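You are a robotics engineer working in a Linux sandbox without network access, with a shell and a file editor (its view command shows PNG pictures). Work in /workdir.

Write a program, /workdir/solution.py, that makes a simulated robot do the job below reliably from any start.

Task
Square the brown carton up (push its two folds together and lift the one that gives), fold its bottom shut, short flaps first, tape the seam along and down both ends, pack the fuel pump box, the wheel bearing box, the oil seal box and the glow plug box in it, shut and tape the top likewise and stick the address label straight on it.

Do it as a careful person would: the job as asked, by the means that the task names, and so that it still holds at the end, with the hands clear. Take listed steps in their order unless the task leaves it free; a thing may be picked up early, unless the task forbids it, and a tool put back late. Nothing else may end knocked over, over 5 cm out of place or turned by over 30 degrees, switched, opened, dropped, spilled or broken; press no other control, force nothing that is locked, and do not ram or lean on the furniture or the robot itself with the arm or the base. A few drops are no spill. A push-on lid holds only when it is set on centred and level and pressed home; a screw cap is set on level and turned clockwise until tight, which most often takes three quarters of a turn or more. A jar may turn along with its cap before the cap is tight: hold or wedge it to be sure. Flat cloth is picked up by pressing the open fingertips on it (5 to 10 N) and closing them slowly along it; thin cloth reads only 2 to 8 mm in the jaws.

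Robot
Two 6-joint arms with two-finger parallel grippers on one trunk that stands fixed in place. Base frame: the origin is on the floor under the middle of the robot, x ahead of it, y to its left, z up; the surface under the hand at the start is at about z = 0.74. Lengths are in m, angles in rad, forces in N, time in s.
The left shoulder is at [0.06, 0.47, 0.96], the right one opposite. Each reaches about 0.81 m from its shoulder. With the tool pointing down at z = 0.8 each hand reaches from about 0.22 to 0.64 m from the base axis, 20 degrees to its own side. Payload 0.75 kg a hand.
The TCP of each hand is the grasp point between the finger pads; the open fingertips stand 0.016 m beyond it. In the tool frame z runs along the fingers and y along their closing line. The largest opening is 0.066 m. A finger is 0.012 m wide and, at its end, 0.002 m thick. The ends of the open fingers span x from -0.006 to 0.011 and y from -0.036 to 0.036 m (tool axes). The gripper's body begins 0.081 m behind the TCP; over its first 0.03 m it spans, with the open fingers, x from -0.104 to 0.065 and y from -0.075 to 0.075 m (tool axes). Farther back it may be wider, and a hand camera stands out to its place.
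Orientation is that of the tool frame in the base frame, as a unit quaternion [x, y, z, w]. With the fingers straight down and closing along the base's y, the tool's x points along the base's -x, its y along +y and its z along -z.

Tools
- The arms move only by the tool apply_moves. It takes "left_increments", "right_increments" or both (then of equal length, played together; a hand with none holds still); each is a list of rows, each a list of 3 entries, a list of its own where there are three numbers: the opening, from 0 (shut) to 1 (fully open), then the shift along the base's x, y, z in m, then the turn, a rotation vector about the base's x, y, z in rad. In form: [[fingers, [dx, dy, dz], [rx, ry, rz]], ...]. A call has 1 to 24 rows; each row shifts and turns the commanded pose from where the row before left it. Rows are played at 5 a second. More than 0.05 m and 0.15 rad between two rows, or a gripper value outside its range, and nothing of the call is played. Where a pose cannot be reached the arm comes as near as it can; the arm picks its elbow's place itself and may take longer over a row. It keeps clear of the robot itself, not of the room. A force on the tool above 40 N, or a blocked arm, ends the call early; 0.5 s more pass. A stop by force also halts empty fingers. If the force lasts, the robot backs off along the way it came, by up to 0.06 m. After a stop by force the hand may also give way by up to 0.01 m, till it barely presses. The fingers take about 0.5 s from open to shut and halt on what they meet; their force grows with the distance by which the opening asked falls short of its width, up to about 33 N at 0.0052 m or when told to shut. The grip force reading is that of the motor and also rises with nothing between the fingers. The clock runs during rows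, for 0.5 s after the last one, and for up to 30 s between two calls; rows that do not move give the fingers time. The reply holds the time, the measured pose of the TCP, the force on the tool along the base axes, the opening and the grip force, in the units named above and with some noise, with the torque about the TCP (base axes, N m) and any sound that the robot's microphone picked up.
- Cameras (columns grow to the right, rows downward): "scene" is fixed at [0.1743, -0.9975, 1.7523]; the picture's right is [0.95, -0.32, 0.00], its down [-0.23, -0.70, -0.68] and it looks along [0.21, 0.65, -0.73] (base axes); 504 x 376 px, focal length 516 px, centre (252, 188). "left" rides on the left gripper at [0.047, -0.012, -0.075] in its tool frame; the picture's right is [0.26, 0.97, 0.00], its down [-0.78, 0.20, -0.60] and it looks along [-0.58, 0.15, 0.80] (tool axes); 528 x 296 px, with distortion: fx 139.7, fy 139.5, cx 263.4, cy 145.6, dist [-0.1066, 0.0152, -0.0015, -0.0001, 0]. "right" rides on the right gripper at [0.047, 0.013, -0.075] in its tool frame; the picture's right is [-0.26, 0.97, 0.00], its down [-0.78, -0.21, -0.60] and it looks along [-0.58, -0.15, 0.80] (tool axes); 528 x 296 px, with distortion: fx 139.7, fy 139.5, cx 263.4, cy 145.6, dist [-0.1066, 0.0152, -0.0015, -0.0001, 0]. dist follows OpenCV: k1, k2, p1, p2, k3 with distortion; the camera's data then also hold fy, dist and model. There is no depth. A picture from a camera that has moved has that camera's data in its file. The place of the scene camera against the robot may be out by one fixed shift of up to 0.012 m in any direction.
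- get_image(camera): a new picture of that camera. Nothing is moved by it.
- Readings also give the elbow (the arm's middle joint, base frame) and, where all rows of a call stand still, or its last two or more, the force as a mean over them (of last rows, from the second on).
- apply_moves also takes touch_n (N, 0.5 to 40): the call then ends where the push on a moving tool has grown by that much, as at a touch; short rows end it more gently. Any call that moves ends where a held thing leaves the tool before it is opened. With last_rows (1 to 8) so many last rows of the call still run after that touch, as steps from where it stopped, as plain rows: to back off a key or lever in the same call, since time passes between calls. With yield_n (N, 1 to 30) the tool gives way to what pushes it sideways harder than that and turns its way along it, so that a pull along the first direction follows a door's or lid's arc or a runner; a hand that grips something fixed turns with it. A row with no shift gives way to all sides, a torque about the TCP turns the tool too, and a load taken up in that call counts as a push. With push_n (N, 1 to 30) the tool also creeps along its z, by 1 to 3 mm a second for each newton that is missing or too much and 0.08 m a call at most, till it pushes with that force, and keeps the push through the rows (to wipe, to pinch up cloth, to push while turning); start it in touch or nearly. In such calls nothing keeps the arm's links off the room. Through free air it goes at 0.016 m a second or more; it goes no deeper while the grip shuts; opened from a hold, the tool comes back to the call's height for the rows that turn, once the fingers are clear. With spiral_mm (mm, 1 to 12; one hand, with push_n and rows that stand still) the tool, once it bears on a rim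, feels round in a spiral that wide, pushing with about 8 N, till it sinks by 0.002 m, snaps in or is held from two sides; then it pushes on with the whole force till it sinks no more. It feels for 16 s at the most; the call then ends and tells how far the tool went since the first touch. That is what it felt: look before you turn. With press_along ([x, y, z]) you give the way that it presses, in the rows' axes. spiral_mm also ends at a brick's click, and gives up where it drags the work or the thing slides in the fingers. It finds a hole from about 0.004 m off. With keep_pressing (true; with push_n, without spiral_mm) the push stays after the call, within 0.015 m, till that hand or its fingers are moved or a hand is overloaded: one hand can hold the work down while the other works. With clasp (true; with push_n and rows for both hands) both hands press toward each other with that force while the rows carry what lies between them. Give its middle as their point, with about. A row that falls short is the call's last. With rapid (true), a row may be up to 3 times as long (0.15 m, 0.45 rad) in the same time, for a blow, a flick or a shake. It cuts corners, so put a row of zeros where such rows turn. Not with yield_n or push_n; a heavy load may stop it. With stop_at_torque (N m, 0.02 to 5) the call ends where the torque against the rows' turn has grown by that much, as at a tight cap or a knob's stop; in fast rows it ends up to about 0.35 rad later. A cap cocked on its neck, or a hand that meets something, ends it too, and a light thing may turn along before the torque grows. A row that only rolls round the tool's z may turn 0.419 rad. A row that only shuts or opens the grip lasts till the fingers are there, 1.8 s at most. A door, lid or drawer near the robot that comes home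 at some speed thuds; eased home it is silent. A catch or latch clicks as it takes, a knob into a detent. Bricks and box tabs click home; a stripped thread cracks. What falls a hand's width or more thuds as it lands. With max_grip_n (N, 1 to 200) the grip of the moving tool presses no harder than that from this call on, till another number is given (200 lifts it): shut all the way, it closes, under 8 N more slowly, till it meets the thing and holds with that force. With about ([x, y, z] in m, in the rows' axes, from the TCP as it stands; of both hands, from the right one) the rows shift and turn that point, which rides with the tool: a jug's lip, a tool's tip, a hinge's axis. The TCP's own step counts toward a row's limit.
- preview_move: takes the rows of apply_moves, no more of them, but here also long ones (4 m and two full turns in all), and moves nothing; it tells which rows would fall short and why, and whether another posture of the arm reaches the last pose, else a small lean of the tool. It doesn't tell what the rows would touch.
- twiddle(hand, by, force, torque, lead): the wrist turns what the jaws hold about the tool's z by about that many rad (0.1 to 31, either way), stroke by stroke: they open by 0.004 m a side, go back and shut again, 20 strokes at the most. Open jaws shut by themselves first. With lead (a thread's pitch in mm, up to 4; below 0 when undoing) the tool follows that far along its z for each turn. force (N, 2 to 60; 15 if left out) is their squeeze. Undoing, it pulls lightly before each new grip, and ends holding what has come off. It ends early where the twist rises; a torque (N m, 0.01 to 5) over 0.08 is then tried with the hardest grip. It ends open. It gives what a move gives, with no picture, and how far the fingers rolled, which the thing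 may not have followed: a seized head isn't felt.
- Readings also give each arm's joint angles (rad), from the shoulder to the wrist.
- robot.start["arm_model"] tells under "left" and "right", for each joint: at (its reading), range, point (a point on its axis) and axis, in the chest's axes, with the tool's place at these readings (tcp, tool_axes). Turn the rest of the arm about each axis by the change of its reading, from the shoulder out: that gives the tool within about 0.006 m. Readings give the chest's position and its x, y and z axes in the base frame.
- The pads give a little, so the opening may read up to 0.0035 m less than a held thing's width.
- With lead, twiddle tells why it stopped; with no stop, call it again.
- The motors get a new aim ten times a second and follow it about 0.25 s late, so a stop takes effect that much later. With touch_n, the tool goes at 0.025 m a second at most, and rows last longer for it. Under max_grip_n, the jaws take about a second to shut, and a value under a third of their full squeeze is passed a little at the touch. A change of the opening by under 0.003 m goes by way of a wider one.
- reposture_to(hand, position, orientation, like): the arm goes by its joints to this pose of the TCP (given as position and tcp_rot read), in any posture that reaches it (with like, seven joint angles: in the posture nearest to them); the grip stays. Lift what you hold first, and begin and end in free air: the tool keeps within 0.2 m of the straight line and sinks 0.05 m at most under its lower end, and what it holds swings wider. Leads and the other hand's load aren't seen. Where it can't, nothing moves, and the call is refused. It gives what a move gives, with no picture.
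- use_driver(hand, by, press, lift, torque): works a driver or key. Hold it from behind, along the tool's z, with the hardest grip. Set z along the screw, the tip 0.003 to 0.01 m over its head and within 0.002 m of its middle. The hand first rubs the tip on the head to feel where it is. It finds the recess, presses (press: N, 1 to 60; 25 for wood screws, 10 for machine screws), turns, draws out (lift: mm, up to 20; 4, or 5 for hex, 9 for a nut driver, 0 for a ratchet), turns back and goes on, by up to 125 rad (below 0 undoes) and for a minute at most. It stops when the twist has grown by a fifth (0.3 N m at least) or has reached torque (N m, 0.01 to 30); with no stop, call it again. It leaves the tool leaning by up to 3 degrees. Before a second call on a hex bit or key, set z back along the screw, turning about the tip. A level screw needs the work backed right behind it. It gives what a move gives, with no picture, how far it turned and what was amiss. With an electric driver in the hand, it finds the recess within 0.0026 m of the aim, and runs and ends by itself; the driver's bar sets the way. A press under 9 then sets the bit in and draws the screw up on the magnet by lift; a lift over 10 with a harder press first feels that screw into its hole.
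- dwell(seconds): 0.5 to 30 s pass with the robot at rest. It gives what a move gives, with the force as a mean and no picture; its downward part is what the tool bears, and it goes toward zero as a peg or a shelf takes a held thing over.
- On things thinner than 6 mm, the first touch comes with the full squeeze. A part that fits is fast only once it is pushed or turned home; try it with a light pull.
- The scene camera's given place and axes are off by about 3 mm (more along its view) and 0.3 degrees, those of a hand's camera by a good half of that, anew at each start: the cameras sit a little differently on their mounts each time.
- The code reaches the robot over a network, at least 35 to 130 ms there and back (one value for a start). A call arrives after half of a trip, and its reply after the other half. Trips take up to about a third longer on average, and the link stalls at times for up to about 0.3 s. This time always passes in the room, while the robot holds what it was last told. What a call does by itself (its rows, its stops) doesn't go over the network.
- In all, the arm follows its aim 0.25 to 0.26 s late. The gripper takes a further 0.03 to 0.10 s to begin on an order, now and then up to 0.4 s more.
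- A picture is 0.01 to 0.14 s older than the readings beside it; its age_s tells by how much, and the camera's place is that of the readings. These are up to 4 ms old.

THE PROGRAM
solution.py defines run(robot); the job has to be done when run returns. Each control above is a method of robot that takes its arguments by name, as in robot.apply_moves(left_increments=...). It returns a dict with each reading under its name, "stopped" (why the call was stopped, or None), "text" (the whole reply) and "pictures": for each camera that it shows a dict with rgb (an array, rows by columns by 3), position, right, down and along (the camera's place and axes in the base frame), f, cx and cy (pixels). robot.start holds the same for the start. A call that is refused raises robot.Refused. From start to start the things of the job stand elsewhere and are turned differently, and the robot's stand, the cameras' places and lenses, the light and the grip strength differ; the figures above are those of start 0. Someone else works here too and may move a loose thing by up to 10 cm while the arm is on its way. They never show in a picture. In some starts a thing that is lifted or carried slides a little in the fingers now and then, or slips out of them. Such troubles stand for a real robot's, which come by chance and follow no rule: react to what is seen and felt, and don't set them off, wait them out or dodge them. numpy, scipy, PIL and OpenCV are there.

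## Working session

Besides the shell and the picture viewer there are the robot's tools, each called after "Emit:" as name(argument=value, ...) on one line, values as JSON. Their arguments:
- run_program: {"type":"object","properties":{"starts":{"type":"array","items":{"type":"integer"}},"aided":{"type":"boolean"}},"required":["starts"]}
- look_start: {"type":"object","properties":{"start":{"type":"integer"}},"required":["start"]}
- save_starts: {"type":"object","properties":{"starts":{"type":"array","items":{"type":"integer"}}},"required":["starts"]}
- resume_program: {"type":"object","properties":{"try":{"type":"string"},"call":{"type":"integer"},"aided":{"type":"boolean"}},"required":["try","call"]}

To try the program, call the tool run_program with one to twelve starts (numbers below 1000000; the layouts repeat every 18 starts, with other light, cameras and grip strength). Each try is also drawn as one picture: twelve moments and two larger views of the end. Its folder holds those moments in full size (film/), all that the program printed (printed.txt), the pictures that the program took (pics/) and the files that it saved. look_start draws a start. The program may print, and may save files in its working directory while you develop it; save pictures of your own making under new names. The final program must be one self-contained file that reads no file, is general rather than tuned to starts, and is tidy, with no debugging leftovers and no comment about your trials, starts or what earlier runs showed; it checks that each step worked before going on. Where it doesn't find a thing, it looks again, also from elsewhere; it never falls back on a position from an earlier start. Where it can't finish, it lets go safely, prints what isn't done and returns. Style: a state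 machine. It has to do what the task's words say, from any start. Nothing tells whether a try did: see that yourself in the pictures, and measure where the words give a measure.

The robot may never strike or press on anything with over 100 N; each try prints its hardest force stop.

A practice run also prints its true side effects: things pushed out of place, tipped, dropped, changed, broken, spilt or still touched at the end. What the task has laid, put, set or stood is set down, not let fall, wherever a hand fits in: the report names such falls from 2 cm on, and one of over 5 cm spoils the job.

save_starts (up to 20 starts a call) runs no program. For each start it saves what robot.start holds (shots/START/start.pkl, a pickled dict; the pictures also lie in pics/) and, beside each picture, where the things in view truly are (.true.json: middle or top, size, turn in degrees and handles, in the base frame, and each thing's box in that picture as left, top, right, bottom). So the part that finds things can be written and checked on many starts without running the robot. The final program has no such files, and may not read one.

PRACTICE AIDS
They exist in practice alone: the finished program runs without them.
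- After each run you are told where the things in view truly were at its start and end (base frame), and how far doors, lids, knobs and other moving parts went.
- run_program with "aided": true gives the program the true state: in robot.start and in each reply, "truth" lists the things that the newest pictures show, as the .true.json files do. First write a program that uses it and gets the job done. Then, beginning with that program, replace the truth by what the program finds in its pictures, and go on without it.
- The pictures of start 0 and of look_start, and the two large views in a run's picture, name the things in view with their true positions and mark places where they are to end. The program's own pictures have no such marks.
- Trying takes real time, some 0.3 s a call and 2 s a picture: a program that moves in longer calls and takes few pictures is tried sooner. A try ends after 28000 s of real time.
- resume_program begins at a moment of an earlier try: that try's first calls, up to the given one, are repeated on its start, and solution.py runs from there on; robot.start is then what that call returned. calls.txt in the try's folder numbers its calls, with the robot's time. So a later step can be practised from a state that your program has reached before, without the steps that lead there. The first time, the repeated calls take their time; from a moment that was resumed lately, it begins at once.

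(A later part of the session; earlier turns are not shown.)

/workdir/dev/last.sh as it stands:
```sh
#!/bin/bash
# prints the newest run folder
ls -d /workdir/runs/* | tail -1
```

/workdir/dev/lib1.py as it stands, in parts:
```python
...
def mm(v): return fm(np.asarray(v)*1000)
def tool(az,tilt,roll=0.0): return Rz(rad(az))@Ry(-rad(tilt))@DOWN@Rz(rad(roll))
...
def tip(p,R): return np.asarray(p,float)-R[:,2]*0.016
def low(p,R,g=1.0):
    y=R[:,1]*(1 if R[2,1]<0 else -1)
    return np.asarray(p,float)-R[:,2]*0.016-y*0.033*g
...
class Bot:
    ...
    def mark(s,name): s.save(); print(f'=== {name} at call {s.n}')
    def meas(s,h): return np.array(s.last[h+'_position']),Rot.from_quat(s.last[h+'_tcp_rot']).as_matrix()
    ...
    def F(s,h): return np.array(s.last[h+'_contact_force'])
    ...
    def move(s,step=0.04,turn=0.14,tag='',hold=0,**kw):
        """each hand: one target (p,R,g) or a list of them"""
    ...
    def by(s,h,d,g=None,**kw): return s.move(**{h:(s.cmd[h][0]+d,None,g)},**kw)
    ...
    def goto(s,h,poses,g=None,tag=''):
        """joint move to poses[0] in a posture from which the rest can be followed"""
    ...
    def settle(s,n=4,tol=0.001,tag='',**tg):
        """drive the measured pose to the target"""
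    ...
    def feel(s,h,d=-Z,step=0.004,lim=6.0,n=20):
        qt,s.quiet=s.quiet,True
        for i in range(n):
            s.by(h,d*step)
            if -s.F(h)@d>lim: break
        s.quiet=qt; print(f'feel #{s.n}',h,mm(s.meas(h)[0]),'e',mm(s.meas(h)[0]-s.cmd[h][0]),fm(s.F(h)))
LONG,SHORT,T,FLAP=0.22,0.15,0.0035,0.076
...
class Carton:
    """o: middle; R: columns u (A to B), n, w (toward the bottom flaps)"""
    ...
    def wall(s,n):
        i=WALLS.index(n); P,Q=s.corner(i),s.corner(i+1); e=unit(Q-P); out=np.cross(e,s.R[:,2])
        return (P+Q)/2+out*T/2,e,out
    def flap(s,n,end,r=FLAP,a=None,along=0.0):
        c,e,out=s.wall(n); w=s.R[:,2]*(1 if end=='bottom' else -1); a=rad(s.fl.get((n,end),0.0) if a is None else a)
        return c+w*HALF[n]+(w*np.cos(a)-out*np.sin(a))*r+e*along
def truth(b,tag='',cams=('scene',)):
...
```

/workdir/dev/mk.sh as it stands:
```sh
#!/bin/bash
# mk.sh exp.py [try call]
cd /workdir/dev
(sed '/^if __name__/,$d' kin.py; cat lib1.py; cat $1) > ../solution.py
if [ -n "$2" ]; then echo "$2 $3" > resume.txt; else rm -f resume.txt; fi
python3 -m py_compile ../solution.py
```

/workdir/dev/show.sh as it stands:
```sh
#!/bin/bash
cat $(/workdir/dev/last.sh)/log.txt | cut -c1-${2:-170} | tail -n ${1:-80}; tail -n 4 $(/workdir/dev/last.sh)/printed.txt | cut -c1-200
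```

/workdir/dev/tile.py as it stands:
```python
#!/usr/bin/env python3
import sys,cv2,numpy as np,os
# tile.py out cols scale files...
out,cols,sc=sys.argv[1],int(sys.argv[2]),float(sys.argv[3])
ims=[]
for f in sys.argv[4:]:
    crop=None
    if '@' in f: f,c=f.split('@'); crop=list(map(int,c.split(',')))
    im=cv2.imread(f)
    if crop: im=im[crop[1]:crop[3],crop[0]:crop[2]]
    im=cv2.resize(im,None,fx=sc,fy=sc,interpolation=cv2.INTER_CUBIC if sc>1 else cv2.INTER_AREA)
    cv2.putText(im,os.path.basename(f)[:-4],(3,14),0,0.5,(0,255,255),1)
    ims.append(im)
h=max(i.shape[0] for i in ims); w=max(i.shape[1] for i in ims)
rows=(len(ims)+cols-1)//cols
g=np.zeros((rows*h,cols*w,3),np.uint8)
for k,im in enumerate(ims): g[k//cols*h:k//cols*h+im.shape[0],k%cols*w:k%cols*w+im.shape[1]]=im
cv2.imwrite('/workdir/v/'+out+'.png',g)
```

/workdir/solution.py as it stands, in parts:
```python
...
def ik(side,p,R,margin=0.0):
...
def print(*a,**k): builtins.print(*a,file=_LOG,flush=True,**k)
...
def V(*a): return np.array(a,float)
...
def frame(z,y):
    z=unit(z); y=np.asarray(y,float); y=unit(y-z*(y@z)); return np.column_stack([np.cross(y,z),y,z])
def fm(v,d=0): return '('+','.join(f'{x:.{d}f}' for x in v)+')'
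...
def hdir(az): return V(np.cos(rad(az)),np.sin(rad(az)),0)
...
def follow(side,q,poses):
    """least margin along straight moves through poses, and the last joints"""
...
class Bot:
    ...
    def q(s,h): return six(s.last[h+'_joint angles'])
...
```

Emit:
resume_program(try="025_start1", call=29, aided=true)

```text
start 1: the program crashed; ended at 46 s after 20 calls; force stops 0; side effects: sp carton back bottom is still touched; picture: runs/027_start1/film.png
truly, at the start (base frame, m): brown carton middle [0.425, -0.127, 0.742], turned -90.0 degrees; fuel pump box middle [0.378, 0.225, 0.76], turned -78.0 degrees; brown carton inside top [0.38, -0.127, 0.818], turned -90.0 degrees; wheel bearing box middle [0.574, 0.017, 0.752], turned 171.0 degrees; oil seal box middle [0.428, 0.103, 0.756], turned -112.0 degrees; glow plug box middle [0.301, 0.192, 0.754], turned -104.0 degrees; address label middle [0.56, 0.133, 0.815], turned -90.0 degrees; brown carton back wall middle [0.425, -0.277, 0.751], turned to 178.0 degrees (shut 90.0, open 0.0); brown carton back top flap middle [0.514, -0.277, 0.751], turned to 0.0 degrees (shut 90.0, open 0.0); brown carton back bottom flap middle [0.336, -0.277, 0.751], turned to 0.0 degrees (shut 90.0, open 0.0); brown carton front top flap middle [0.514, -0.127, 0.742], turned to 0.0 degrees (shut 90.0, open 0.0); brown carton left wall middle [0.425, -0.092, 0.748], turned to 2.0 degrees (shut 90.0, open 0.0); brown carton left top flap middle [0.51, -0.092, 0.748], turned to 0.0 degrees (shut 90.0, open 0.0); brown carton front bottom flap middle [0.336, -0.127, 0.742], turned to 0.0 degrees (shut 90.0, open 0.0); brown carton left bottom flap middle [0.34, -0.092, 0.748], turned to 0.0 degrees (shut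 90.0, open 0.0); red tape gun middle [0.464, -0.543, 0.769], turned 10.0 degrees
truly, at the end (base frame, m): brown carton middle [0.433, -0.13, 0.939], turned -88.0 degrees; fuel pump box middle [0.378, 0.225, 0.76], turned -78.0 degrees; brown carton inside top [0.44, -0.127, 1.028], turned -88.0 degrees; wheel bearing box middle [0.574, 0.02, 0.752], turned 173.0 degrees; oil seal box middle [0.428, 0.103, 0.756], turned -112.0 degrees; glow plug box middle [0.301, 0.192, 0.754], turned -104.0 degrees; address label middle [0.56, 0.133, 0.815], turned -90.0 degrees; brown carton back bottom flap middle [0.377, -0.279, 1.013], turned to -5.7 degrees (shut 90.0, open 0.0); brown carton front bottom flap middle [0.36, -0.131, 0.99], turned to 0.1 degrees (shut 90.0, open 0.0); brown carton right bottom flap middle [0.374, -0.315, 1.0], turned to -0.0 degrees (shut 90.0, open 0.0); brown carton left bottom flap middle [0.368, -0.095, 0.996], turned to -1.1 degrees (shut 90.0, open 0.0); brown carton back wall middle [0.448, -0.279, 0.96], turned to 174.8 degrees (shut 90.0, open 0.0); brown carton left wall middle [0.438, -0.094, 0.947], turned to 5.2 degrees (shut 90.0, open 0.0); brown carton back top flap middle [0.522, -0.278, 0.909], turned to -0.7 degrees (shut 90.0, open 0.0); brown carton front top flap middle [0.506, -0.13, 0.89], turned to 1.3 degrees (shut 90.0, open 0.0); brown carton left top flap middle [0.508, -0.094, 0.899], turned to -1.2 degrees (shut 90.0, open 0.0)
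truly, parts that move: brown carton back wall turns from 90 (shut) to 0 (open) degrees: 178 at the start, 174.8 to 178 on the way, 174.8 at the end; brown carton back top flap turns from 90 (shut) to 0 (open) degrees: 0 at the start, -0.7 to 0 on the way, -0.7 at the end; brown carton back bottom flap turns from 90 (shut) to 0 (open) degrees: 0 at the start, -20.1 to 0 on the way, -5.7 at the end; brown carton front top flap turns from 90 (shut) to 0 (open) degrees: 0 at the start, 0 to 1.3 on the way, 1.3 at the end; brown carton left wall turns from 90 (shut) to 0 (open) degrees: 2 at the start, 2 to 5.2 on the way, 5.2 at the end; brown carton left top flap turns from 90 (shut) to 0 (open) degrees: 0 at the start, -1.2 to 0 on the way, -1.2 at the end; brown carton front bottom flap turns from 90 (shut) to 0 (open) degrees: 0 at the start, 0 to 1.4 on the way, 0.1 at the end; brown carton left bottom flap turns from 90 (shut) to 0 (open) degrees: 0 at the start, -1.3 to 0 on the way, -1.1 at the end
Traceback (most recent call last):
  File "solution.py", line 217, in run
    b.goto('right',[(P0+Z*0.05,RS),(P0-Z*0.04,RS)]); truth(b,'hanging',('scene','right')); b.mark('hanging')
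    ~~~~~~^^^^^^^^^^^^^^^^^^^^^^^^^^^^^^^^^^^^^^^^^
  File "solution.py", line 147, in goto
    s.last=s.r.reposture_to(hand=h,position=[float(v) for v in p],orientation=Rot.from_matrix(R).as_quat().tolist(),like=np.insert(q,2,0).tolist()); s.n+=1; s.notes()
           ~~~~~~~~~~~~~~~~^^^^^^^^^^^^^^^^^^^^^^^^^^^^^^^^^^^^^^^^^^^^^^^^^^^^^^^^^^^^^^^^^^^^^^^^^^^^^^^^^^^^^^^^^^^^^^^^^^^^^^^^^^^^^^^^^^^^^^^^
Refused: it found no way there; nothing moved
```

```bash
cd /workdir; dev/show.sh; python3 dev/tile.py out 3 1 $(ls $(dev/last.sh)/pics/*.png | grep -v /000_ | tail -n 6)
```

```text
 #30 r (312,-207,761) e(-2,-4,-5) r(-1,0,-0) F(-0,-1,3) w29.2 
 #31 r (326,-206,762) e(-4,-3,-4) r(-1,0,-0) F(-2,-1,1) w30.0 
 #32 r (329,-206,762) e(-5,-3,-4) r(-1,1,-0) F(-1,-1,2) w30.0 
 #33 r (333,-207,762) e(-4,-4,-3) r(-1,1,-0) F(-2,-2,1) w30.0 
 #34 r (336,-206,762) e(-6,-3,-3) r(-1,1,0) F(-3,-2,3) w30.0 
 #35 r (336,-205,761) e(-9,-2,-5) r(-1,1,1) F(-8,-3,7) w30.0 
 #36 r (340,-205,771) e(-9,-2,-12) r(-1,1,1) F(-1,1,-4) w30.4 
   TRUTH hook #37 o(464,-203,746) u(-0.01,-1.00,0.00) az-90 w(-1.00,0.01,-0.00) th=2.0 bb=-3 fb=1 lb=-1 [9 1]
 #38 r (345,-213,772) e(-8,5,-4) r(-1,1,1) F(-3,2,-1) w30.4 
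 #39 r (354,-192,765) e(-4,-8,-7) r(-1,1,-1) F(-3,-2,1) w30.4 
 #40 r (355,-209,764) e(-8,4,-8) r(-1,1,1) F(-0,4,-2) w30.0 
 #41 r (355,-210,764) e(-7,-6,-9) r(-1,1,-0) F(-6,-3,6) w29.6 
   TRUTH hook #42 o(469,-202,746) u(0.02,-1.00,-0.00) az-89 w(-1.00,-0.02,-0.00) th=2.0 bb=-4 lb=-1 [9 1]
=== hooked at call 42
 #43 r (356,-209,775) e(5,-6,-5) r(-1,-0,-1) F(4,-1,-1) w6.8 
   TRUTH pinch #44 o(472,-200,746) u(0.03,-1.00,0.00) az-88 w(-1.00,-0.03,-0.00) th=2.0 bb=-20 lb=-1 [9 1]
 #45 l (329,117,987) e(-1,-3,-13) r(1,1,-0) F(2,-2,-1) w66.0 
 #46 r (348,-205,1034) e(-2,-2,-16) r(-2,1,-0) F(1,0,-3) w2.4 
   TRUTH lifted #48 o(441,-204,950) u(0.04,-1.00,0.04) az-88 w(-0.82,-0.01,0.57) th=5.2 bb=-6 ft=1 lb=-1 lt=-1 [10 1]
           ~~~~~~~~~~~~^^
Refused: it found no way there; nothing moved
```

View /workdir/v/out.png

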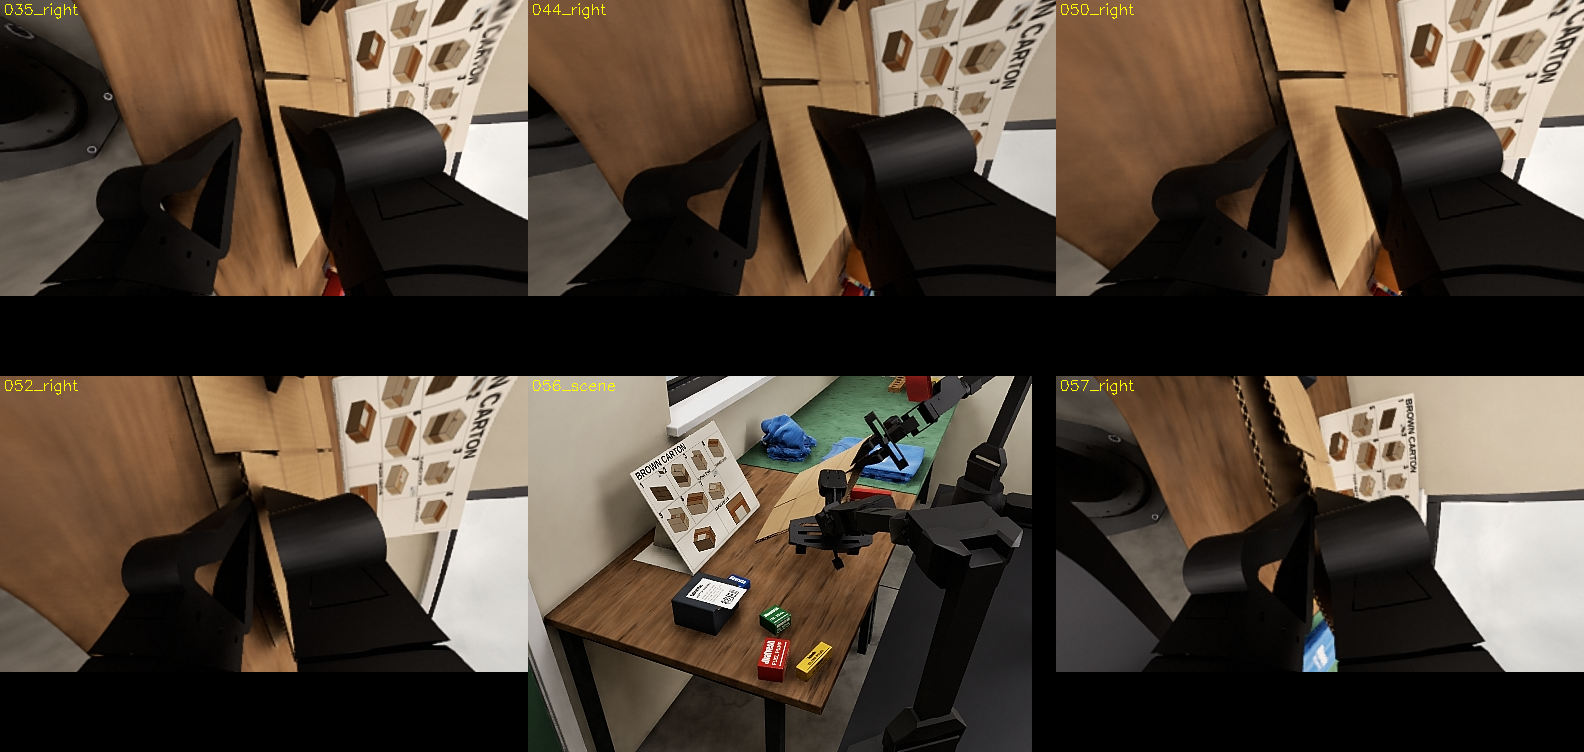

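```bash
cd /workdir; cat > /tmp/s1.py <<'EOF'
import os,sys; os.chdir('/tmp'); sys.path.insert(0,'/workdir')
from solution import *
import builtins; print=builtins.print
def axes(al,inc):
    u=hdir(al); ax=hdir(al+90); w=-ax*np.cos(rad(inc))+Z*np.sin(rad(inc)); return u,np.cross(w,u),w
def hand(A,psi):
    u,n,w=A; z=-w*np.cos(rad(psi))-u*np.sin(rad(psi)); R=frame(z,n)
    return R if R[:,0]@u<0 else frame(z,-n)
res=[]
for al in (-90,-105,-120,-135,-150):
 for inc in (30,45,60):
  for x,y in ((0.32,-0.2),(0.36,-0.2),(0.36,-0.26),(0.32,-0.26),(0.40,-0.2)):
    A=axes(al,inc); u,n,w=A; P=V(x,y,1.06)
    RR=hand(A,20); RL=hand(A,-35)
    R0=hand(axes(-90,40),20); E=V(0.335,-0.22,0.76)
    q0=[q for q in ik('right',E,R0) if q[4]>0][0]
    rp=[(E+Z*0.2,R0),(P,RR)]; lp=[(P-u*0.08-n*0.02+w*0.06,RL),(P-u*0.08-n*0.02,RL)]
    for th in (30,60,90,110):
        s=0.15*(1-np.cos(rad(th))); rp.append((P-u*s*0.6,RR)); lp.append((P-u*0.08+u*s*0.4-n*0.15*np.sin(rad(th)),RL))
    rp.append((V(0.38,-0.28,1.0),hand(axes(-180,90),20)))
    mr,qr=follow('right',q0,rp)
    ml=max([(follow('left',q,lp[1:])[0],fm(q,1)) for q in ik('left',*lp[0])],default=(-9,''))
    res.append((min(mr,ml[0]),al,inc,x,y,mr,ml))
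for r in sorted(res,reverse=True)[:14]: print('%.2f al %d inc %d %.2f %.2f mr %.2f'%r[:6],r[6])
EOF
python3 /tmp/s1.py
```

```text
0.32 al -150 inc 30 0.32 -0.20 mr 0.32 (np.float64(0.37159473141743216), '(0.9,0.6,1.1,-2.1,-0.9,0.6)')
0.29 al -135 inc 30 0.32 -0.20 mr 0.29 (np.float64(0.29153731243527714), '(1.0,0.4,1.4,-2.1,-0.5,0.7)')
0.24 al -135 inc 30 0.32 -0.26 mr 0.34 (np.float64(0.2438806437339398), '(1.1,0.6,1.1,-2.3,-0.5,1.0)')
0.22 al -135 inc 45 0.32 -0.20 mr 0.22 (np.float64(0.41320046148404366), '(1.0,0.5,1.1,0.6,0.8,-1.9)')
0.22 al -135 inc 30 0.36 -0.20 mr 0.22 (np.float64(0.3455121391882052), '(0.9,0.5,1.2,-2.1,-0.6,0.7)')
0.21 al -105 inc 30 0.32 -0.20 mr 0.21 (np.float64(0.2906798923814957), '(1.3,0.3,1.5,-1.0,0.4,-0.1)')
0.19 al -105 inc 30 0.32 -0.26 mr 0.19 (np.float64(0.27485298471837694), '(1.3,0.5,1.1,-0.8,0.5,-0.3)')
0.15 al -105 inc 30 0.36 -0.20 mr 0.15 (np.float64(0.23387675616220838), '(1.2,0.4,1.4,-0.9,0.3,-0.3)')
0.14 al -135 inc 30 0.40 -0.20 mr 0.14 (np.float64(0.37954275011486405), '(0.9,0.6,1.1,-2.2,-0.7,0.7)')
0.14 al -135 inc 45 0.36 -0.20 mr 0.14 (np.float64(0.37818847308786785), '(0.9,0.6,0.9,0.7,0.9,-1.9)')
0.14 al -105 inc 30 0.36 -0.26 mr 0.14 (np.float64(0.23431122628939227), '(1.3,0.6,1.1,-0.7,0.5,-0.5)')
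0.11 al -120 inc 45 0.32 -0.26 mr 0.11 (np.float64(0.32016735663245965), '(1.2,0.6,0.9,0.2,0.7,-1.3)')
0.11 al -120 inc 45 0.32 -0.20 mr 0.11 (np.float64(0.17613639489458066), '(1.1,0.4,1.2,0.3,0.6,-1.4)')
0.09 al -105 inc 30 0.40 -0.20 mr 0.09 (np.float64(0.17729440536739016), '(1.1,0.4,1.3,-0.7,0.3,-0.5)')
```

```bash
cd /workdir; cat >> dev/lib1.py <<'EOF'
def axes(al,inc):
    u=hdir(al); ax=hdir(al+90); w=-ax*np.cos(rad(inc))+Z*np.sin(rad(inc)); return np.column_stack([u,np.cross(w,u),w])
def flaphand(A,psi,cam=-1):
    u,n,w=A.T; z=-w*np.cos(rad(psi))-u*np.sin(rad(psi)); R=frame(z,n)
    return R if R[:,0]@u*cam>0 else frame(z,-n)
def azim(v): return deg(np.arctan2(v[1],v[0]))
EOF
cat > dev/g1.py <<'EOF'
def st_hook(b):
    c=truth(b,'start',('scene','right'))
    E=c.flap('back','bottom',along=0.11-0.045)
    d=V(max(0,0.335-E[0]),0,0)
    if d[0]>0.005:
        R=tool(0,0); p=c.o*[1,1,0]+Z*0.7525
        b.goto('right',[(tip(p+Z*0.1,R),R),(tip(p,R),R)],1.0); b.move(right=(tip(p+Z*0.012,R),)); b.feel('right')
        b.by('right',d*1.1,step=0.01); b.by('right',Z*0.1); c=truth(b,'dragged',('scene','right'))
    ax=-c.R[:,2]; u=c.R[:,0]
    E=c.flap('back','bottom',along=0.11-0.045); E[2]=0.742
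    g=0.45; RR=flaphand(axes(azim(u),40),20)
    A=axes(-135,40); P=V(0.31,-0.2,1.07)
    RL=tool(-60,45,0); H=c.wall('left')[0]
    lift=[(E+u*0.04+Z*0.22,RR),(P,flaphand(A,20))]
    b.goto('left',[(tip(H+Z*0.1,RL),RL),(tip(H,RL),RL)],1.0)
    b.goto('right',[(low(E-ax*0.015+Z*0.1,RR,g),RR),(low(E-ax*0.015,RR,g),RR)]+lift,g)
    b.move(left=(tip(H+Z*0.025,RL),),right=(low(E-ax*0.015+Z*0.015,RR,g),))
    b.settle(right=(low(E-ax*0.015+Z*0.008,RR,g),RR),n=2)
    b.feel('left'); b.by('left',-Z*0.015); b.feel('right',step=0.003,lim=5)
    b.by('right',Z*0.004)
    b.by('right',ax*0.01,step=0.004)
    for i in range(10):
        b.by('right',ax*0.004)
        if -b.F('right')@ax>4.5: break
    b.by('right',ax*0.003+Z*0.017,step=0.004)
    b.by('right',-u*0.02+ax*0.004-Z*0.006,step=0.005)
    b.by('right',u*0.07+ax*0.010-Z*0.003,step=0.006)
    truth(b,'hook',('right',))
    b.by('right',-ax*0.012+Z*0.008,0.0,hold=2); truth(b,'pinch',('right',))
    b.move(left=[(b.cmd['left'][0]+Z*0.1,),(V(0.33,0.14,1.0),)])
    b.move(right=lift,step=0.02,turn=0.08); b.mark('presented')
def st_left(b):
    c=truth(b,'presented',('scene','right'))
    p,R=b.meas('right'); print('right in flap',mm(c.R.T@(p-c.flap('back','bottom',along=0.11))))
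    u,n,w=c.R.T; RL=flaphand(c.R,-35); E=c.flap('front','bottom',along=0.165-0.11)
    g=0.3
    b.goto('left',[(E-RL[:,2]*0.10,RL),(E,RL)],g)
    b.move(left=(E-RL[:,2]*0.035,)); b.settle(left=(E-RL[:,2]*0.035,RL)); truth(b,'near',('left','right')); b.mark('near')
    b.by('left',RL[:,2]*0.03,step=0.008); b.settle(left=(E+RL[:,2]*0.0,RL),n=2); truth(b,'in',('left','right'))
    b.by('left',RL[:,2]*0.012,0.0,hold=2); truth(b,'pinched',('left','scene')); b.mark('pinched')
def run(robot):
    b=Bot(robot); st_hook(b); st_left(b)
EOF
dev/mk.sh g1.py
```

```text
(no output)
```

Emit:
run_program(starts=[1], aided=true)

```text
start 1: the program ran to its end; ended at 55 s after 59 calls; force stops 0; side effects: sp carton back bottom is still touched; sp carton front bottom is still touched; picture: runs/028_start1/film.png
truly, at the start (base frame, m): brown carton middle [0.425, -0.127, 0.742], turned -90.0 degrees; fuel pump box middle [0.378, 0.225, 0.76], turned -78.0 degrees; brown carton inside top [0.38, -0.127, 0.818], turned -90.0 degrees; wheel bearing box middle [0.574, 0.017, 0.752], turned 171.0 degrees; oil seal box middle [0.428, 0.103, 0.756], turned -112.0 degrees; glow plug box middle [0.301, 0.192, 0.754], turned -104.0 degrees; address label middle [0.56, 0.133, 0.815], turned -90.0 degrees; brown carton back wall middle [0.425, -0.277, 0.751], turned to 178.0 degrees (shut 90.0, open 0.0); brown carton back top flap middle [0.514, -0.277, 0.751], turned to 0.0 degrees (shut 90.0, open 0.0); brown carton back bottom flap middle [0.336, -0.277, 0.751], turned to 0.0 degrees (shut 90.0, open 0.0); brown carton front top flap middle [0.514, -0.127, 0.742], turned to 0.0 degrees (shut 90.0, open 0.0); brown carton left wall middle [0.425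, -0.092, 0.748], turned to 2.0 degrees (shut 90.0, open 0.0); brown carton left top flap middle [0.51, -0.092, 0.748], turned to 0.0 degrees (shut 90.0, open 0.0); brown carton front bottom flap middle [0.336, -0.127, 0.742], turned to 0.0 degrees (shut 90.0, open 0.0); brown carton left bottom flap middle [0.34, -0.092, 0.748], turned to 0.0 degrees (shut 90.0, open 0.0); red tape gun middle [0.464, -0.543, 0.769], turned 10.0 degrees
truly, at the end (base frame, m): brown carton middle [0.46, -0.196, 0.972], turned -135.0 degrees; fuel pump box middle [0.378, 0.225, 0.76], turned -78.0 degrees; brown carton inside top [0.462, -0.194, 1.061], turned -135.0 degrees; wheel bearing box middle [0.574, 0.02, 0.752], turned 173.0 degrees; oil seal box middle [0.428, 0.103, 0.756], turned -112.0 degrees; glow plug box middle [0.301, 0.192, 0.754], turned -104.0 degrees; address label middle [0.56, 0.133, 0.815], turned -90.0 degrees; brown carton back bottom flap middle [0.311, -0.256, 1.042], turned to -7.7 degrees (shut 90.0, open 0.0); brown carton front bottom flap middle [0.406, -0.141, 1.017], turned to 0.1 degrees (shut 90.0, open 0.0); brown carton right bottom flap middle [0.282, -0.278, 1.027], turned to -0.0 degrees (shut 90.0, open 0.0); brown carton left bottom flap middle [0.438, -0.122, 1.025], turned to -0.7 degrees (shut 90.0, open 0.0); brown carton back wall middle [0.363, -0.309, 0.994], turned to 173.9 degrees (shut 90.0, open 0.0); brown carton left wall middle [0.49, -0.175, 0.982], turned to 6.1 degrees (shut 90.0, open 0.0); brown carton back top flap middle [0.417, -0.364, 0.949], turned to -0.5 degrees (shut 90.0, open 0.0); brown carton front top flap middle [0.515, -0.251, 0.928], turned to 1.2 degrees (shut 90.0, open 0.0); brown carton left top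 flap middle [0.542, -0.227, 0.94], turned to -1.1 degrees (shut 90.0, open 0.0)
truly, parts that move: brown carton back wall turns from 90 (shut) to 0 (open) degrees: 178 at the start, 173.9 to 178 on the way, 173.9 at the end; brown carton back top flap turns from 90 (shut) to 0 (open) degrees: 0 at the start, -0.5 to 0 on the way, -0.5 at the end; brown carton back bottom flap turns from 90 (shut) to 0 (open) degrees: 0 at the start, -21.7 to 0 on the way, -7.7 at the end; brown carton front top flap turns from 90 (shut) to 0 (open) degrees: 0 at the start, 0 to 1.3 on the way, 1.2 at the end; brown carton left wall turns from 90 (shut) to 0 (open) degrees: 2 at the start, 2 to 6.1 on the way, 6.1 at the end; brown carton left top flap turns from 90 (shut) to 0 (open) degrees: 0 at the start, -1.2 to 0 on the way, -1.1 at the end; brown carton front bottom flap turns from 90 (shut) to 0 (open) degrees: 0 at the start, 0 to 1.4 on the way, 0.1 at the end; brown carton left bottom flap turns from 90 (shut) to 0 (open) degrees: 0 at the start, -1.3 to 0 on the way, -0.7 at the end
```

```bash
cd /workdir; dev/show.sh 32; python3 dev/tile.py out 3 1 $(ls $(dev/last.sh)/pics/*.png | grep -v /000_ | tail -n 6)
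```

```text
feel #24 right (314,-211,761) e (-2,-5,-2) (-4,-4,8)
 #25 r (314,-211,761) e(-2,-5,-6) r(-1,1,-0) F(-0,-2,2) w29.6 
 #26 r (322,-209,762) e(-4,-4,-5) r(-1,1,-0) F(-2,-1,1) w30.0 
 #27 r (326,-208,762) e(-4,-3,-5) r(-1,1,-0) F(-1,-1,1) w30.0 
 #28 r (329,-209,762) e(-5,-4,-5) r(-1,1,-0) F(-1,-0,0) w30.0 
 #29 r (333,-209,762) e(-5,-4,-5) r(-1,1,-0) F(-1,-0,0) w30.0 
 #30 r (337,-210,762) e(-5,-4,-5) r(-1,1,-0) F(-1,-1,1) w30.0 
 #31 r (338,-208,761) e(-8,-3,-6) r(-1,1,0) F(-3,-2,2) w30.0 
 #32 r (339,-208,761) e(-11,-3,-6) r(-1,1,1) F(-10,-4,7) w30.0 
 #33 r (344,-208,770) e(-9,-3,-13) r(-2,2,1) F(-2,-0,-4) w30.4 
 #34 r (352,-194,769) e(-5,-9,-9) r(-1,1,-0) F(-3,-4,-1) w30.4 
 #35 r (360,-254,765) e(-7,2,-10) r(-1,1,1) F(-0,2,-4) w30.4 
   TRUTH hook #36 o(472,-202,746) u(0.05,-1.00,0.00) az-87 w(-1.00,-0.05,-0.00) th=2.0 bb=-4 lb=-1 [9 1]
 #37 r (358,-255,779) e(3,0,-4) r(-1,-0,-0) F(5,3,-4) w5.6 
   TRUTH pinch #38 o(473,-202,746) u(0.06,-1.00,0.00) az-86 w(-1.00,-0.06,-0.00) th=2.0 bb=-22 lb=-1 [9 1]
 #39 l (326,138,990) e(-4,-2,-10) r(1,1,-0) F(2,-2,-1) w66.0 
 #40 r (310,-204,1063) e(1,-4,-7) r(-1,1,-0) F(-1,-3,-1) w2.4 
=== presented at call 40
   TRUTH presented #42 o(409,-243,980) u(-0.67,-0.74,0.04) az-132 w(-0.61,0.58,0.54) th=5.1 bb=-6 ft=1 lt=-1 [10 1]
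right in flap (75,-2,1)
 #43 l J (332,-58,1070) e(2,4,-13) q(0.95,0.28,1.54,1.04,0.51,-2.39) margin 0.36
 #44 l (331,-59,1070) e(1,3,-14) r(1,1,0) F(-2,2,0) w20.0 
 #45 l (337,-117,1042) e(-0,4,-14) r(2,1,0) F(-2,3,-0) w20.0 
 #49 l settled 3 off(-0,-1,-5) r(0,0,-0) F(2,-2,-1)
   TRUTH near #51 o(408,-242,980) u(-0.67,-0.74,0.04) az-132 w(-0.60,0.58,0.54) th=5.1 bb=-6 ft=1 lt=-1 [10 1]
=== near at call 51
 #52 l (338,-145,1045) e(2,3,-16) r(2,1,-0) F(-1,4,-0) w20.0 
 #54 l settled 1 off(1,0,1) r(-0,-0,-0) F(-2,4,-0)
   TRUTH in #56 o(407,-242,980) u(-0.67,-0.74,0.04) az-132 w(-0.61,0.58,0.54) th=5.2 bb=-6 ft=1 lt=-1 [10 1]
 #57 l (349,-160,1044) e(8,6,-8) r(1,1,1) F(-3,10,2) w2.4 
   TRUTH pinched #59 o(412,-252,983) u(-0.70,-0.71,0.03) az-135 w(-0.61,0.62,0.50) th=6.1 bb=-8 ft=1 lt=-1 [10 1]
=== pinched at call 59
```

View /workdir/v/out.png

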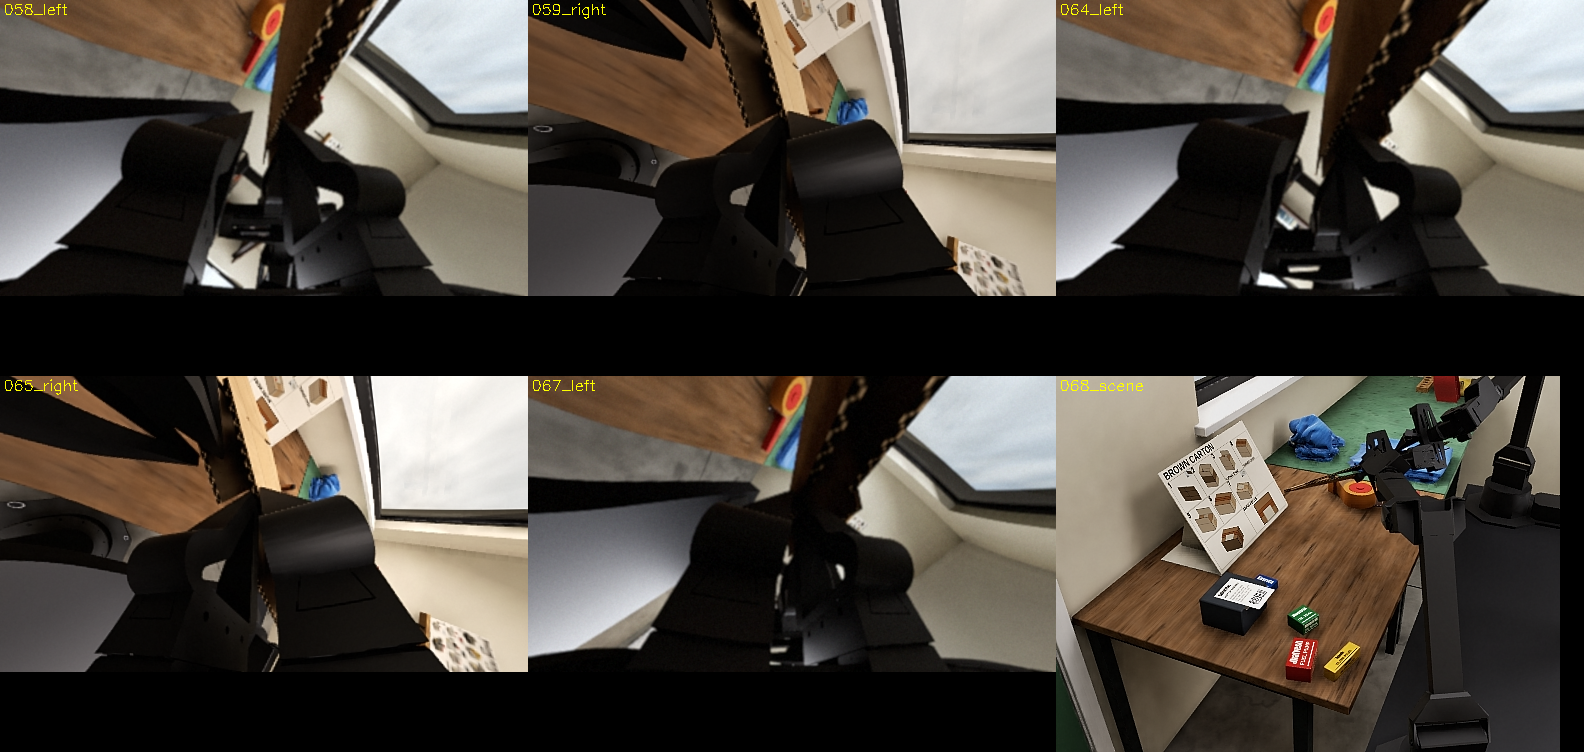

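```bash
cd /workdir; cat > dev/g2.py <<'EOF'
def st_open(b):
    c=Carton(*b.ctx['c']); u,n,w=c.R.T; th0=rad(c.th)
    pl,pr=b.cmd['left'][0],b.cmd['right'][0]; rel0=b.meas('right')[0]-b.meas('left')[0]
    def to(th):
        s=0.15*(np.cos(th0)-np.cos(rad(th))); h=0.15*(np.sin(rad(th))-np.sin(th0))
        return (pl+u*s*0.4-n*h*0.8,),(pr-u*s*0.6+n*h*0.2,)
    last=c.th
    for th in (25,45,70,90,105,115,125,90):
        P=[to(t) for t in np.linspace(last,th,int(abs(th-last)/8)+2)[1:]]; last=th
        b.move(left=[p[0] for p in P],right=[p[1] for p in P],step=0.015)
        d=c.R.T@(b.meas('right')[0]-b.meas('left')[0]-rel0)+0.15*V(np.cos(th0),np.sin(th0),0)
        print('   cmd',th,'hands',mm(d),f'{deg(np.arccos(np.clip(d[0]/0.15,-1,1))):.0f}'); truth(b,th)
    b.mark('opened')
def run(robot):
    b=Bot(robot); st_open(b)
EOF
dev/mk.sh g2.py 028_start1 59
```

```text
(no output)
```

Emit:
resume_program(try="028_start1", call=59, aided=true)

```text
start 1: the program ran to its end; ended at 66 s after 16 calls; force stops 0; side effects: sp carton back bottom is still touched; sp carton front bottom is still touched; picture: runs/029_start1/film.png
truly, at the start (base frame, m): brown carton middle [0.425, -0.127, 0.742], turned -90.0 degrees; fuel pump box middle [0.378, 0.225, 0.76], turned -78.0 degrees; brown carton inside top [0.38, -0.127, 0.818], turned -90.0 degrees; wheel bearing box middle [0.574, 0.017, 0.752], turned 171.0 degrees; oil seal box middle [0.428, 0.103, 0.756], turned -112.0 degrees; glow plug box middle [0.301, 0.192, 0.754], turned -104.0 degrees; address label middle [0.56, 0.133, 0.815], turned -90.0 degrees; brown carton back wall middle [0.425, -0.277, 0.751], turned to 178.0 degrees (shut 90.0, open 0.0); brown carton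 back top flap middle [0.514, -0.277, 0.751], turned to 0.0 degrees (shut 90.0, open 0.0); brown carton back bottom flap middle [0.336, -0.277, 0.751], turned to 0.0 degrees (shut 90.0, open 0.0); brown carton front top flap middle [0.514, -0.127, 0.742], turned to 0.0 degrees (shut 90.0, open 0.0); brown carton left wall middle [0.425, -0.092, 0.748], turned to 2.0 degrees (shut 90.0, open 0.0); brown carton left top flap middle [0.51, -0.092, 0.748], turned to 0.0 degrees (shut 90.0, open 0.0); brown carton front bottom flap middle [0.336, -0.127, 0.742], turned to 0.0 degrees (shut 90.0, open 0.0); brown carton left bottom flap middle [0.34, -0.092, 0.748], turned to 0.0 degrees (shut 90.0, open 0.0); red tape gun middle [0.464, -0.543, 0.769], turned 10.0 degrees
truly, at the end (base frame, m): brown carton middle [0.372, -0.204, 0.869], turned -135.0 degrees; fuel pump box middle [0.378, 0.225, 0.76], turned -78.0 degrees; brown carton inside top [0.372, -0.202, 0.958], turned -135.0 degrees; wheel bearing box middle [0.574, 0.02, 0.752], turned 173.0 degrees; oil seal box middle [0.428, 0.103, 0.756], turned -112.0 degrees; glow plug box middle [0.301, 0.192, 0.754], turned -104.0 degrees; address label middle [0.56, 0.133, 0.815], turned -90.0 degrees; brown carton back bottom flap middle [0.383, -0.194, 1.052], turned to -10.5 degrees (shut 90.0, open 0.0); brown carton front bottom flap middle [0.318, -0.149, 0.912], turned to 0.7 degrees (shut 90.0, open 0.0); brown carton right bottom flap middle [0.272, -0.252, 0.979], turned to -0.0 degrees (shut 90.0, open 0.0); brown carton left bottom flap middle [0.43, -0.092, 0.975], turned to -1.2 degrees (shut 90.0, open 0.0); brown carton back wall middle [0.435, -0.246, 1.003], turned to 85.6 degrees (shut 90.0,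 open 0.0); brown carton right wall middle [0.325, -0.305, 0.938], turned to 94.4 degrees (shut 90.0, open 0.0); brown carton left wall middle [0.482, -0.146, 0.934], turned to 94.4 degrees (shut 90.0, open 0.0); brown carton back top flap middle [0.49, -0.302, 0.96], turned to -0.5 degrees (shut 90.0, open 0.0); brown carton front top flap middle [0.428, -0.26, 0.827], turned to 1.2 degrees (shut 90.0, open 0.0)
truly, parts that move: brown carton back wall turns from 90 (shut) to 0 (open) degrees: 178 at the start, 57.2 to 178 on the way, 85.6 at the end; brown carton back top flap turns from 90 (shut) to 0 (open) degrees: 0 at the start, -0.5 to 0 on the way, -0.5 at the end; brown carton back bottom flap turns from 90 (shut) to 0 (open) degrees: 0 at the start, -21.7 to 0 on the way, -10.5 at the end; brown carton front top flap turns from 90 (shut) to 0 (open) degrees: 0 at the start, 0 to 1.3 on the way, 1.2 at the end; brown carton left wall turns from 90 (shut) to 0 (open) degrees: 2 at the start, 2 to 122.8 on the way, 94.4 at the end; brown carton left top flap turns from 90 (shut) to 0 (open) degrees: 0 at the start, -1.2 to 0 on the way, -1.1 at the end; brown carton front bottom flap turns from 90 (shut) to 0 (open) degrees: 0 at the start, 0 to 3.1 on the way, 0.7 at the end; brown carton left bottom flap turns from 90 (shut) to 0 (open) degrees: 0 at the start, -1.3 to 0 on the way, -1.2 at the end
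```

```bash
cd /workdir; dev/show.sh 42; python3 dev/tile.py out 4 1.4 $(ls $(dev/last.sh)/pics/*scene.png | tail -n 8 | sed 's/$/@130,0,430,220/')
```

```text
 #60 l (328,-156,999) e(5,1,-20) r(2,1,1) F(2,-1,2) w2.4 
 #60 r (320,-207,1068) e(1,-9,-10) r(-1,1,-2) F(0,-6,-5) w2.4 
   cmd 25 hands (133,69,7) 27
   TRUTH 25 #61 o(405,-251,967) u(-0.71,-0.71,0.03) az-135 w(-0.63,0.65,0.44) th=27.6 bb=-12 fb=3 ft=1 lb=-1 lt=-1 [10 0]
 #62 l (308,-153,971) e(7,1,-19) r(2,1,1) F(1,-2,1) w2.4 
 #62 r (334,-193,1075) e(-1,-5,-10) r(-1,1,-1) F(-1,-4,-4) w2.4 
   cmd 45 hands (103,109,10) 46
   TRUTH 45 #63 o(402,-242,956) u(-0.70,-0.71,0.02) az-135 w(-0.63,0.64,0.43) th=46.7 bb=-12 fb=3 ft=1 lb=-1 lt=-1 [10 1]
 #64 l (290,-154,956) e(14,6,-10) r(1,1,2) F(2,1,1) w2.4 
 #64 r (358,-172,1081) e(-2,-5,-9) r(-1,1,-1) F(-2,-5,-1) w2.4 
   cmd 70 hands (57,135,8) 67
   TRUTH 70 #65 o(404,-230,949) u(-0.69,-0.72,0.04) az-134 w(-0.63,0.63,0.46) th=66.6 bb=-11 fb=3 ft=1 lb=-1 lt=-1 [10 1]
   PATH  left 0.01 (1.21,0.62,1.40,1.73,0.22,-3.03)
 #66 l (271,-164,948) e(12,9,-13) r(1,1,2) F(-1,4,3) w2.4 
 #66 r (381,-148,1081) e(-2,-3,-10) r(-1,1,-1) F(-3,-4,-2) w2.4 
   cmd 90 hands (5,147,8) 88
   TRUTH 90 #67 o(406,-223,945) u(-0.70,-0.72,0.03) az-134 w(-0.62,0.63,0.47) th=87.4 bb=-10 fb=2 ft=1 lb=-1 lt=-1 [10 0]
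 #68 l (261,-177,950) e(12,8,-14) r(1,1,2) F(-2,5,3) w2.4 
 #68 r (398,-131,1080) e(-1,-3,-10) r(-1,1,-1) F(-2,-5,-2) w2.4 
   cmd 105 hands (-35,143,9) 104
   TRUTH 105 #69 o(409,-221,946) u(-0.69,-0.72,0.04) az-134 w(-0.63,0.63,0.47) th=102.7 bb=-10 fb=2 ft=1 lb=-1 lt=-1 rt=1 [10 1]
 #70 l (256,-186,956) e(11,8,-15) r(1,1,2) F(-1,5,1) w2.4 
 #70 r (408,-120,1078) e(-1,-2,-10) r(-1,1,-1) F(-2,-6,-2) w2.4 
   cmd 115 hands (-61,135,9) 114
   TRUTH 115 #71 o(412,-220,948) u(-0.69,-0.72,0.04) az-134 w(-0.63,0.63,0.46) th=113.0 bb=-10 fb=2 ft=1 lb=-1 lt=-1 rt=1 [10 1]
 #72 l (254,-197,964) e(11,8,-16) r(1,1,2) F(-2,5,1) w2.4 
 #72 r (417,-110,1075) e(-0,-3,-10) r(-1,1,-1) F(-2,-6,-1) w2.4 
   cmd 125 hands (-83,123,9) 124
   TRUTH 125 #73 o(415,-221,951) u(-0.69,-0.72,0.04) az-134 w(-0.63,0.63,0.46) th=122.8 bb=-10 fb=2 ft=1 lb=-1 lt=-1 rt=1 [10 0]
   PATH  left 0.03 (1.21,0.62,1.40,1.73,0.22,-3.03)
 #74 l (263,-171,939) e(5,2,-21) r(2,1,1) F(1,-3,0) w2.4 
 #74 r (386,-147,1074) e(3,-2,-17) r(-1,2,-1) F(2,4,-1) w2.4 
   cmd 90 hands (-10,151,6) 94
   TRUTH 90 #75 o(404,-225,936) u(-0.70,-0.71,0.02) az-135 w(-0.62,0.62,0.48) th=94.4 bb=-10 ft=1 lb=-1 lt=-1 rt=1 [10 1]
=== opened at call 75
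```

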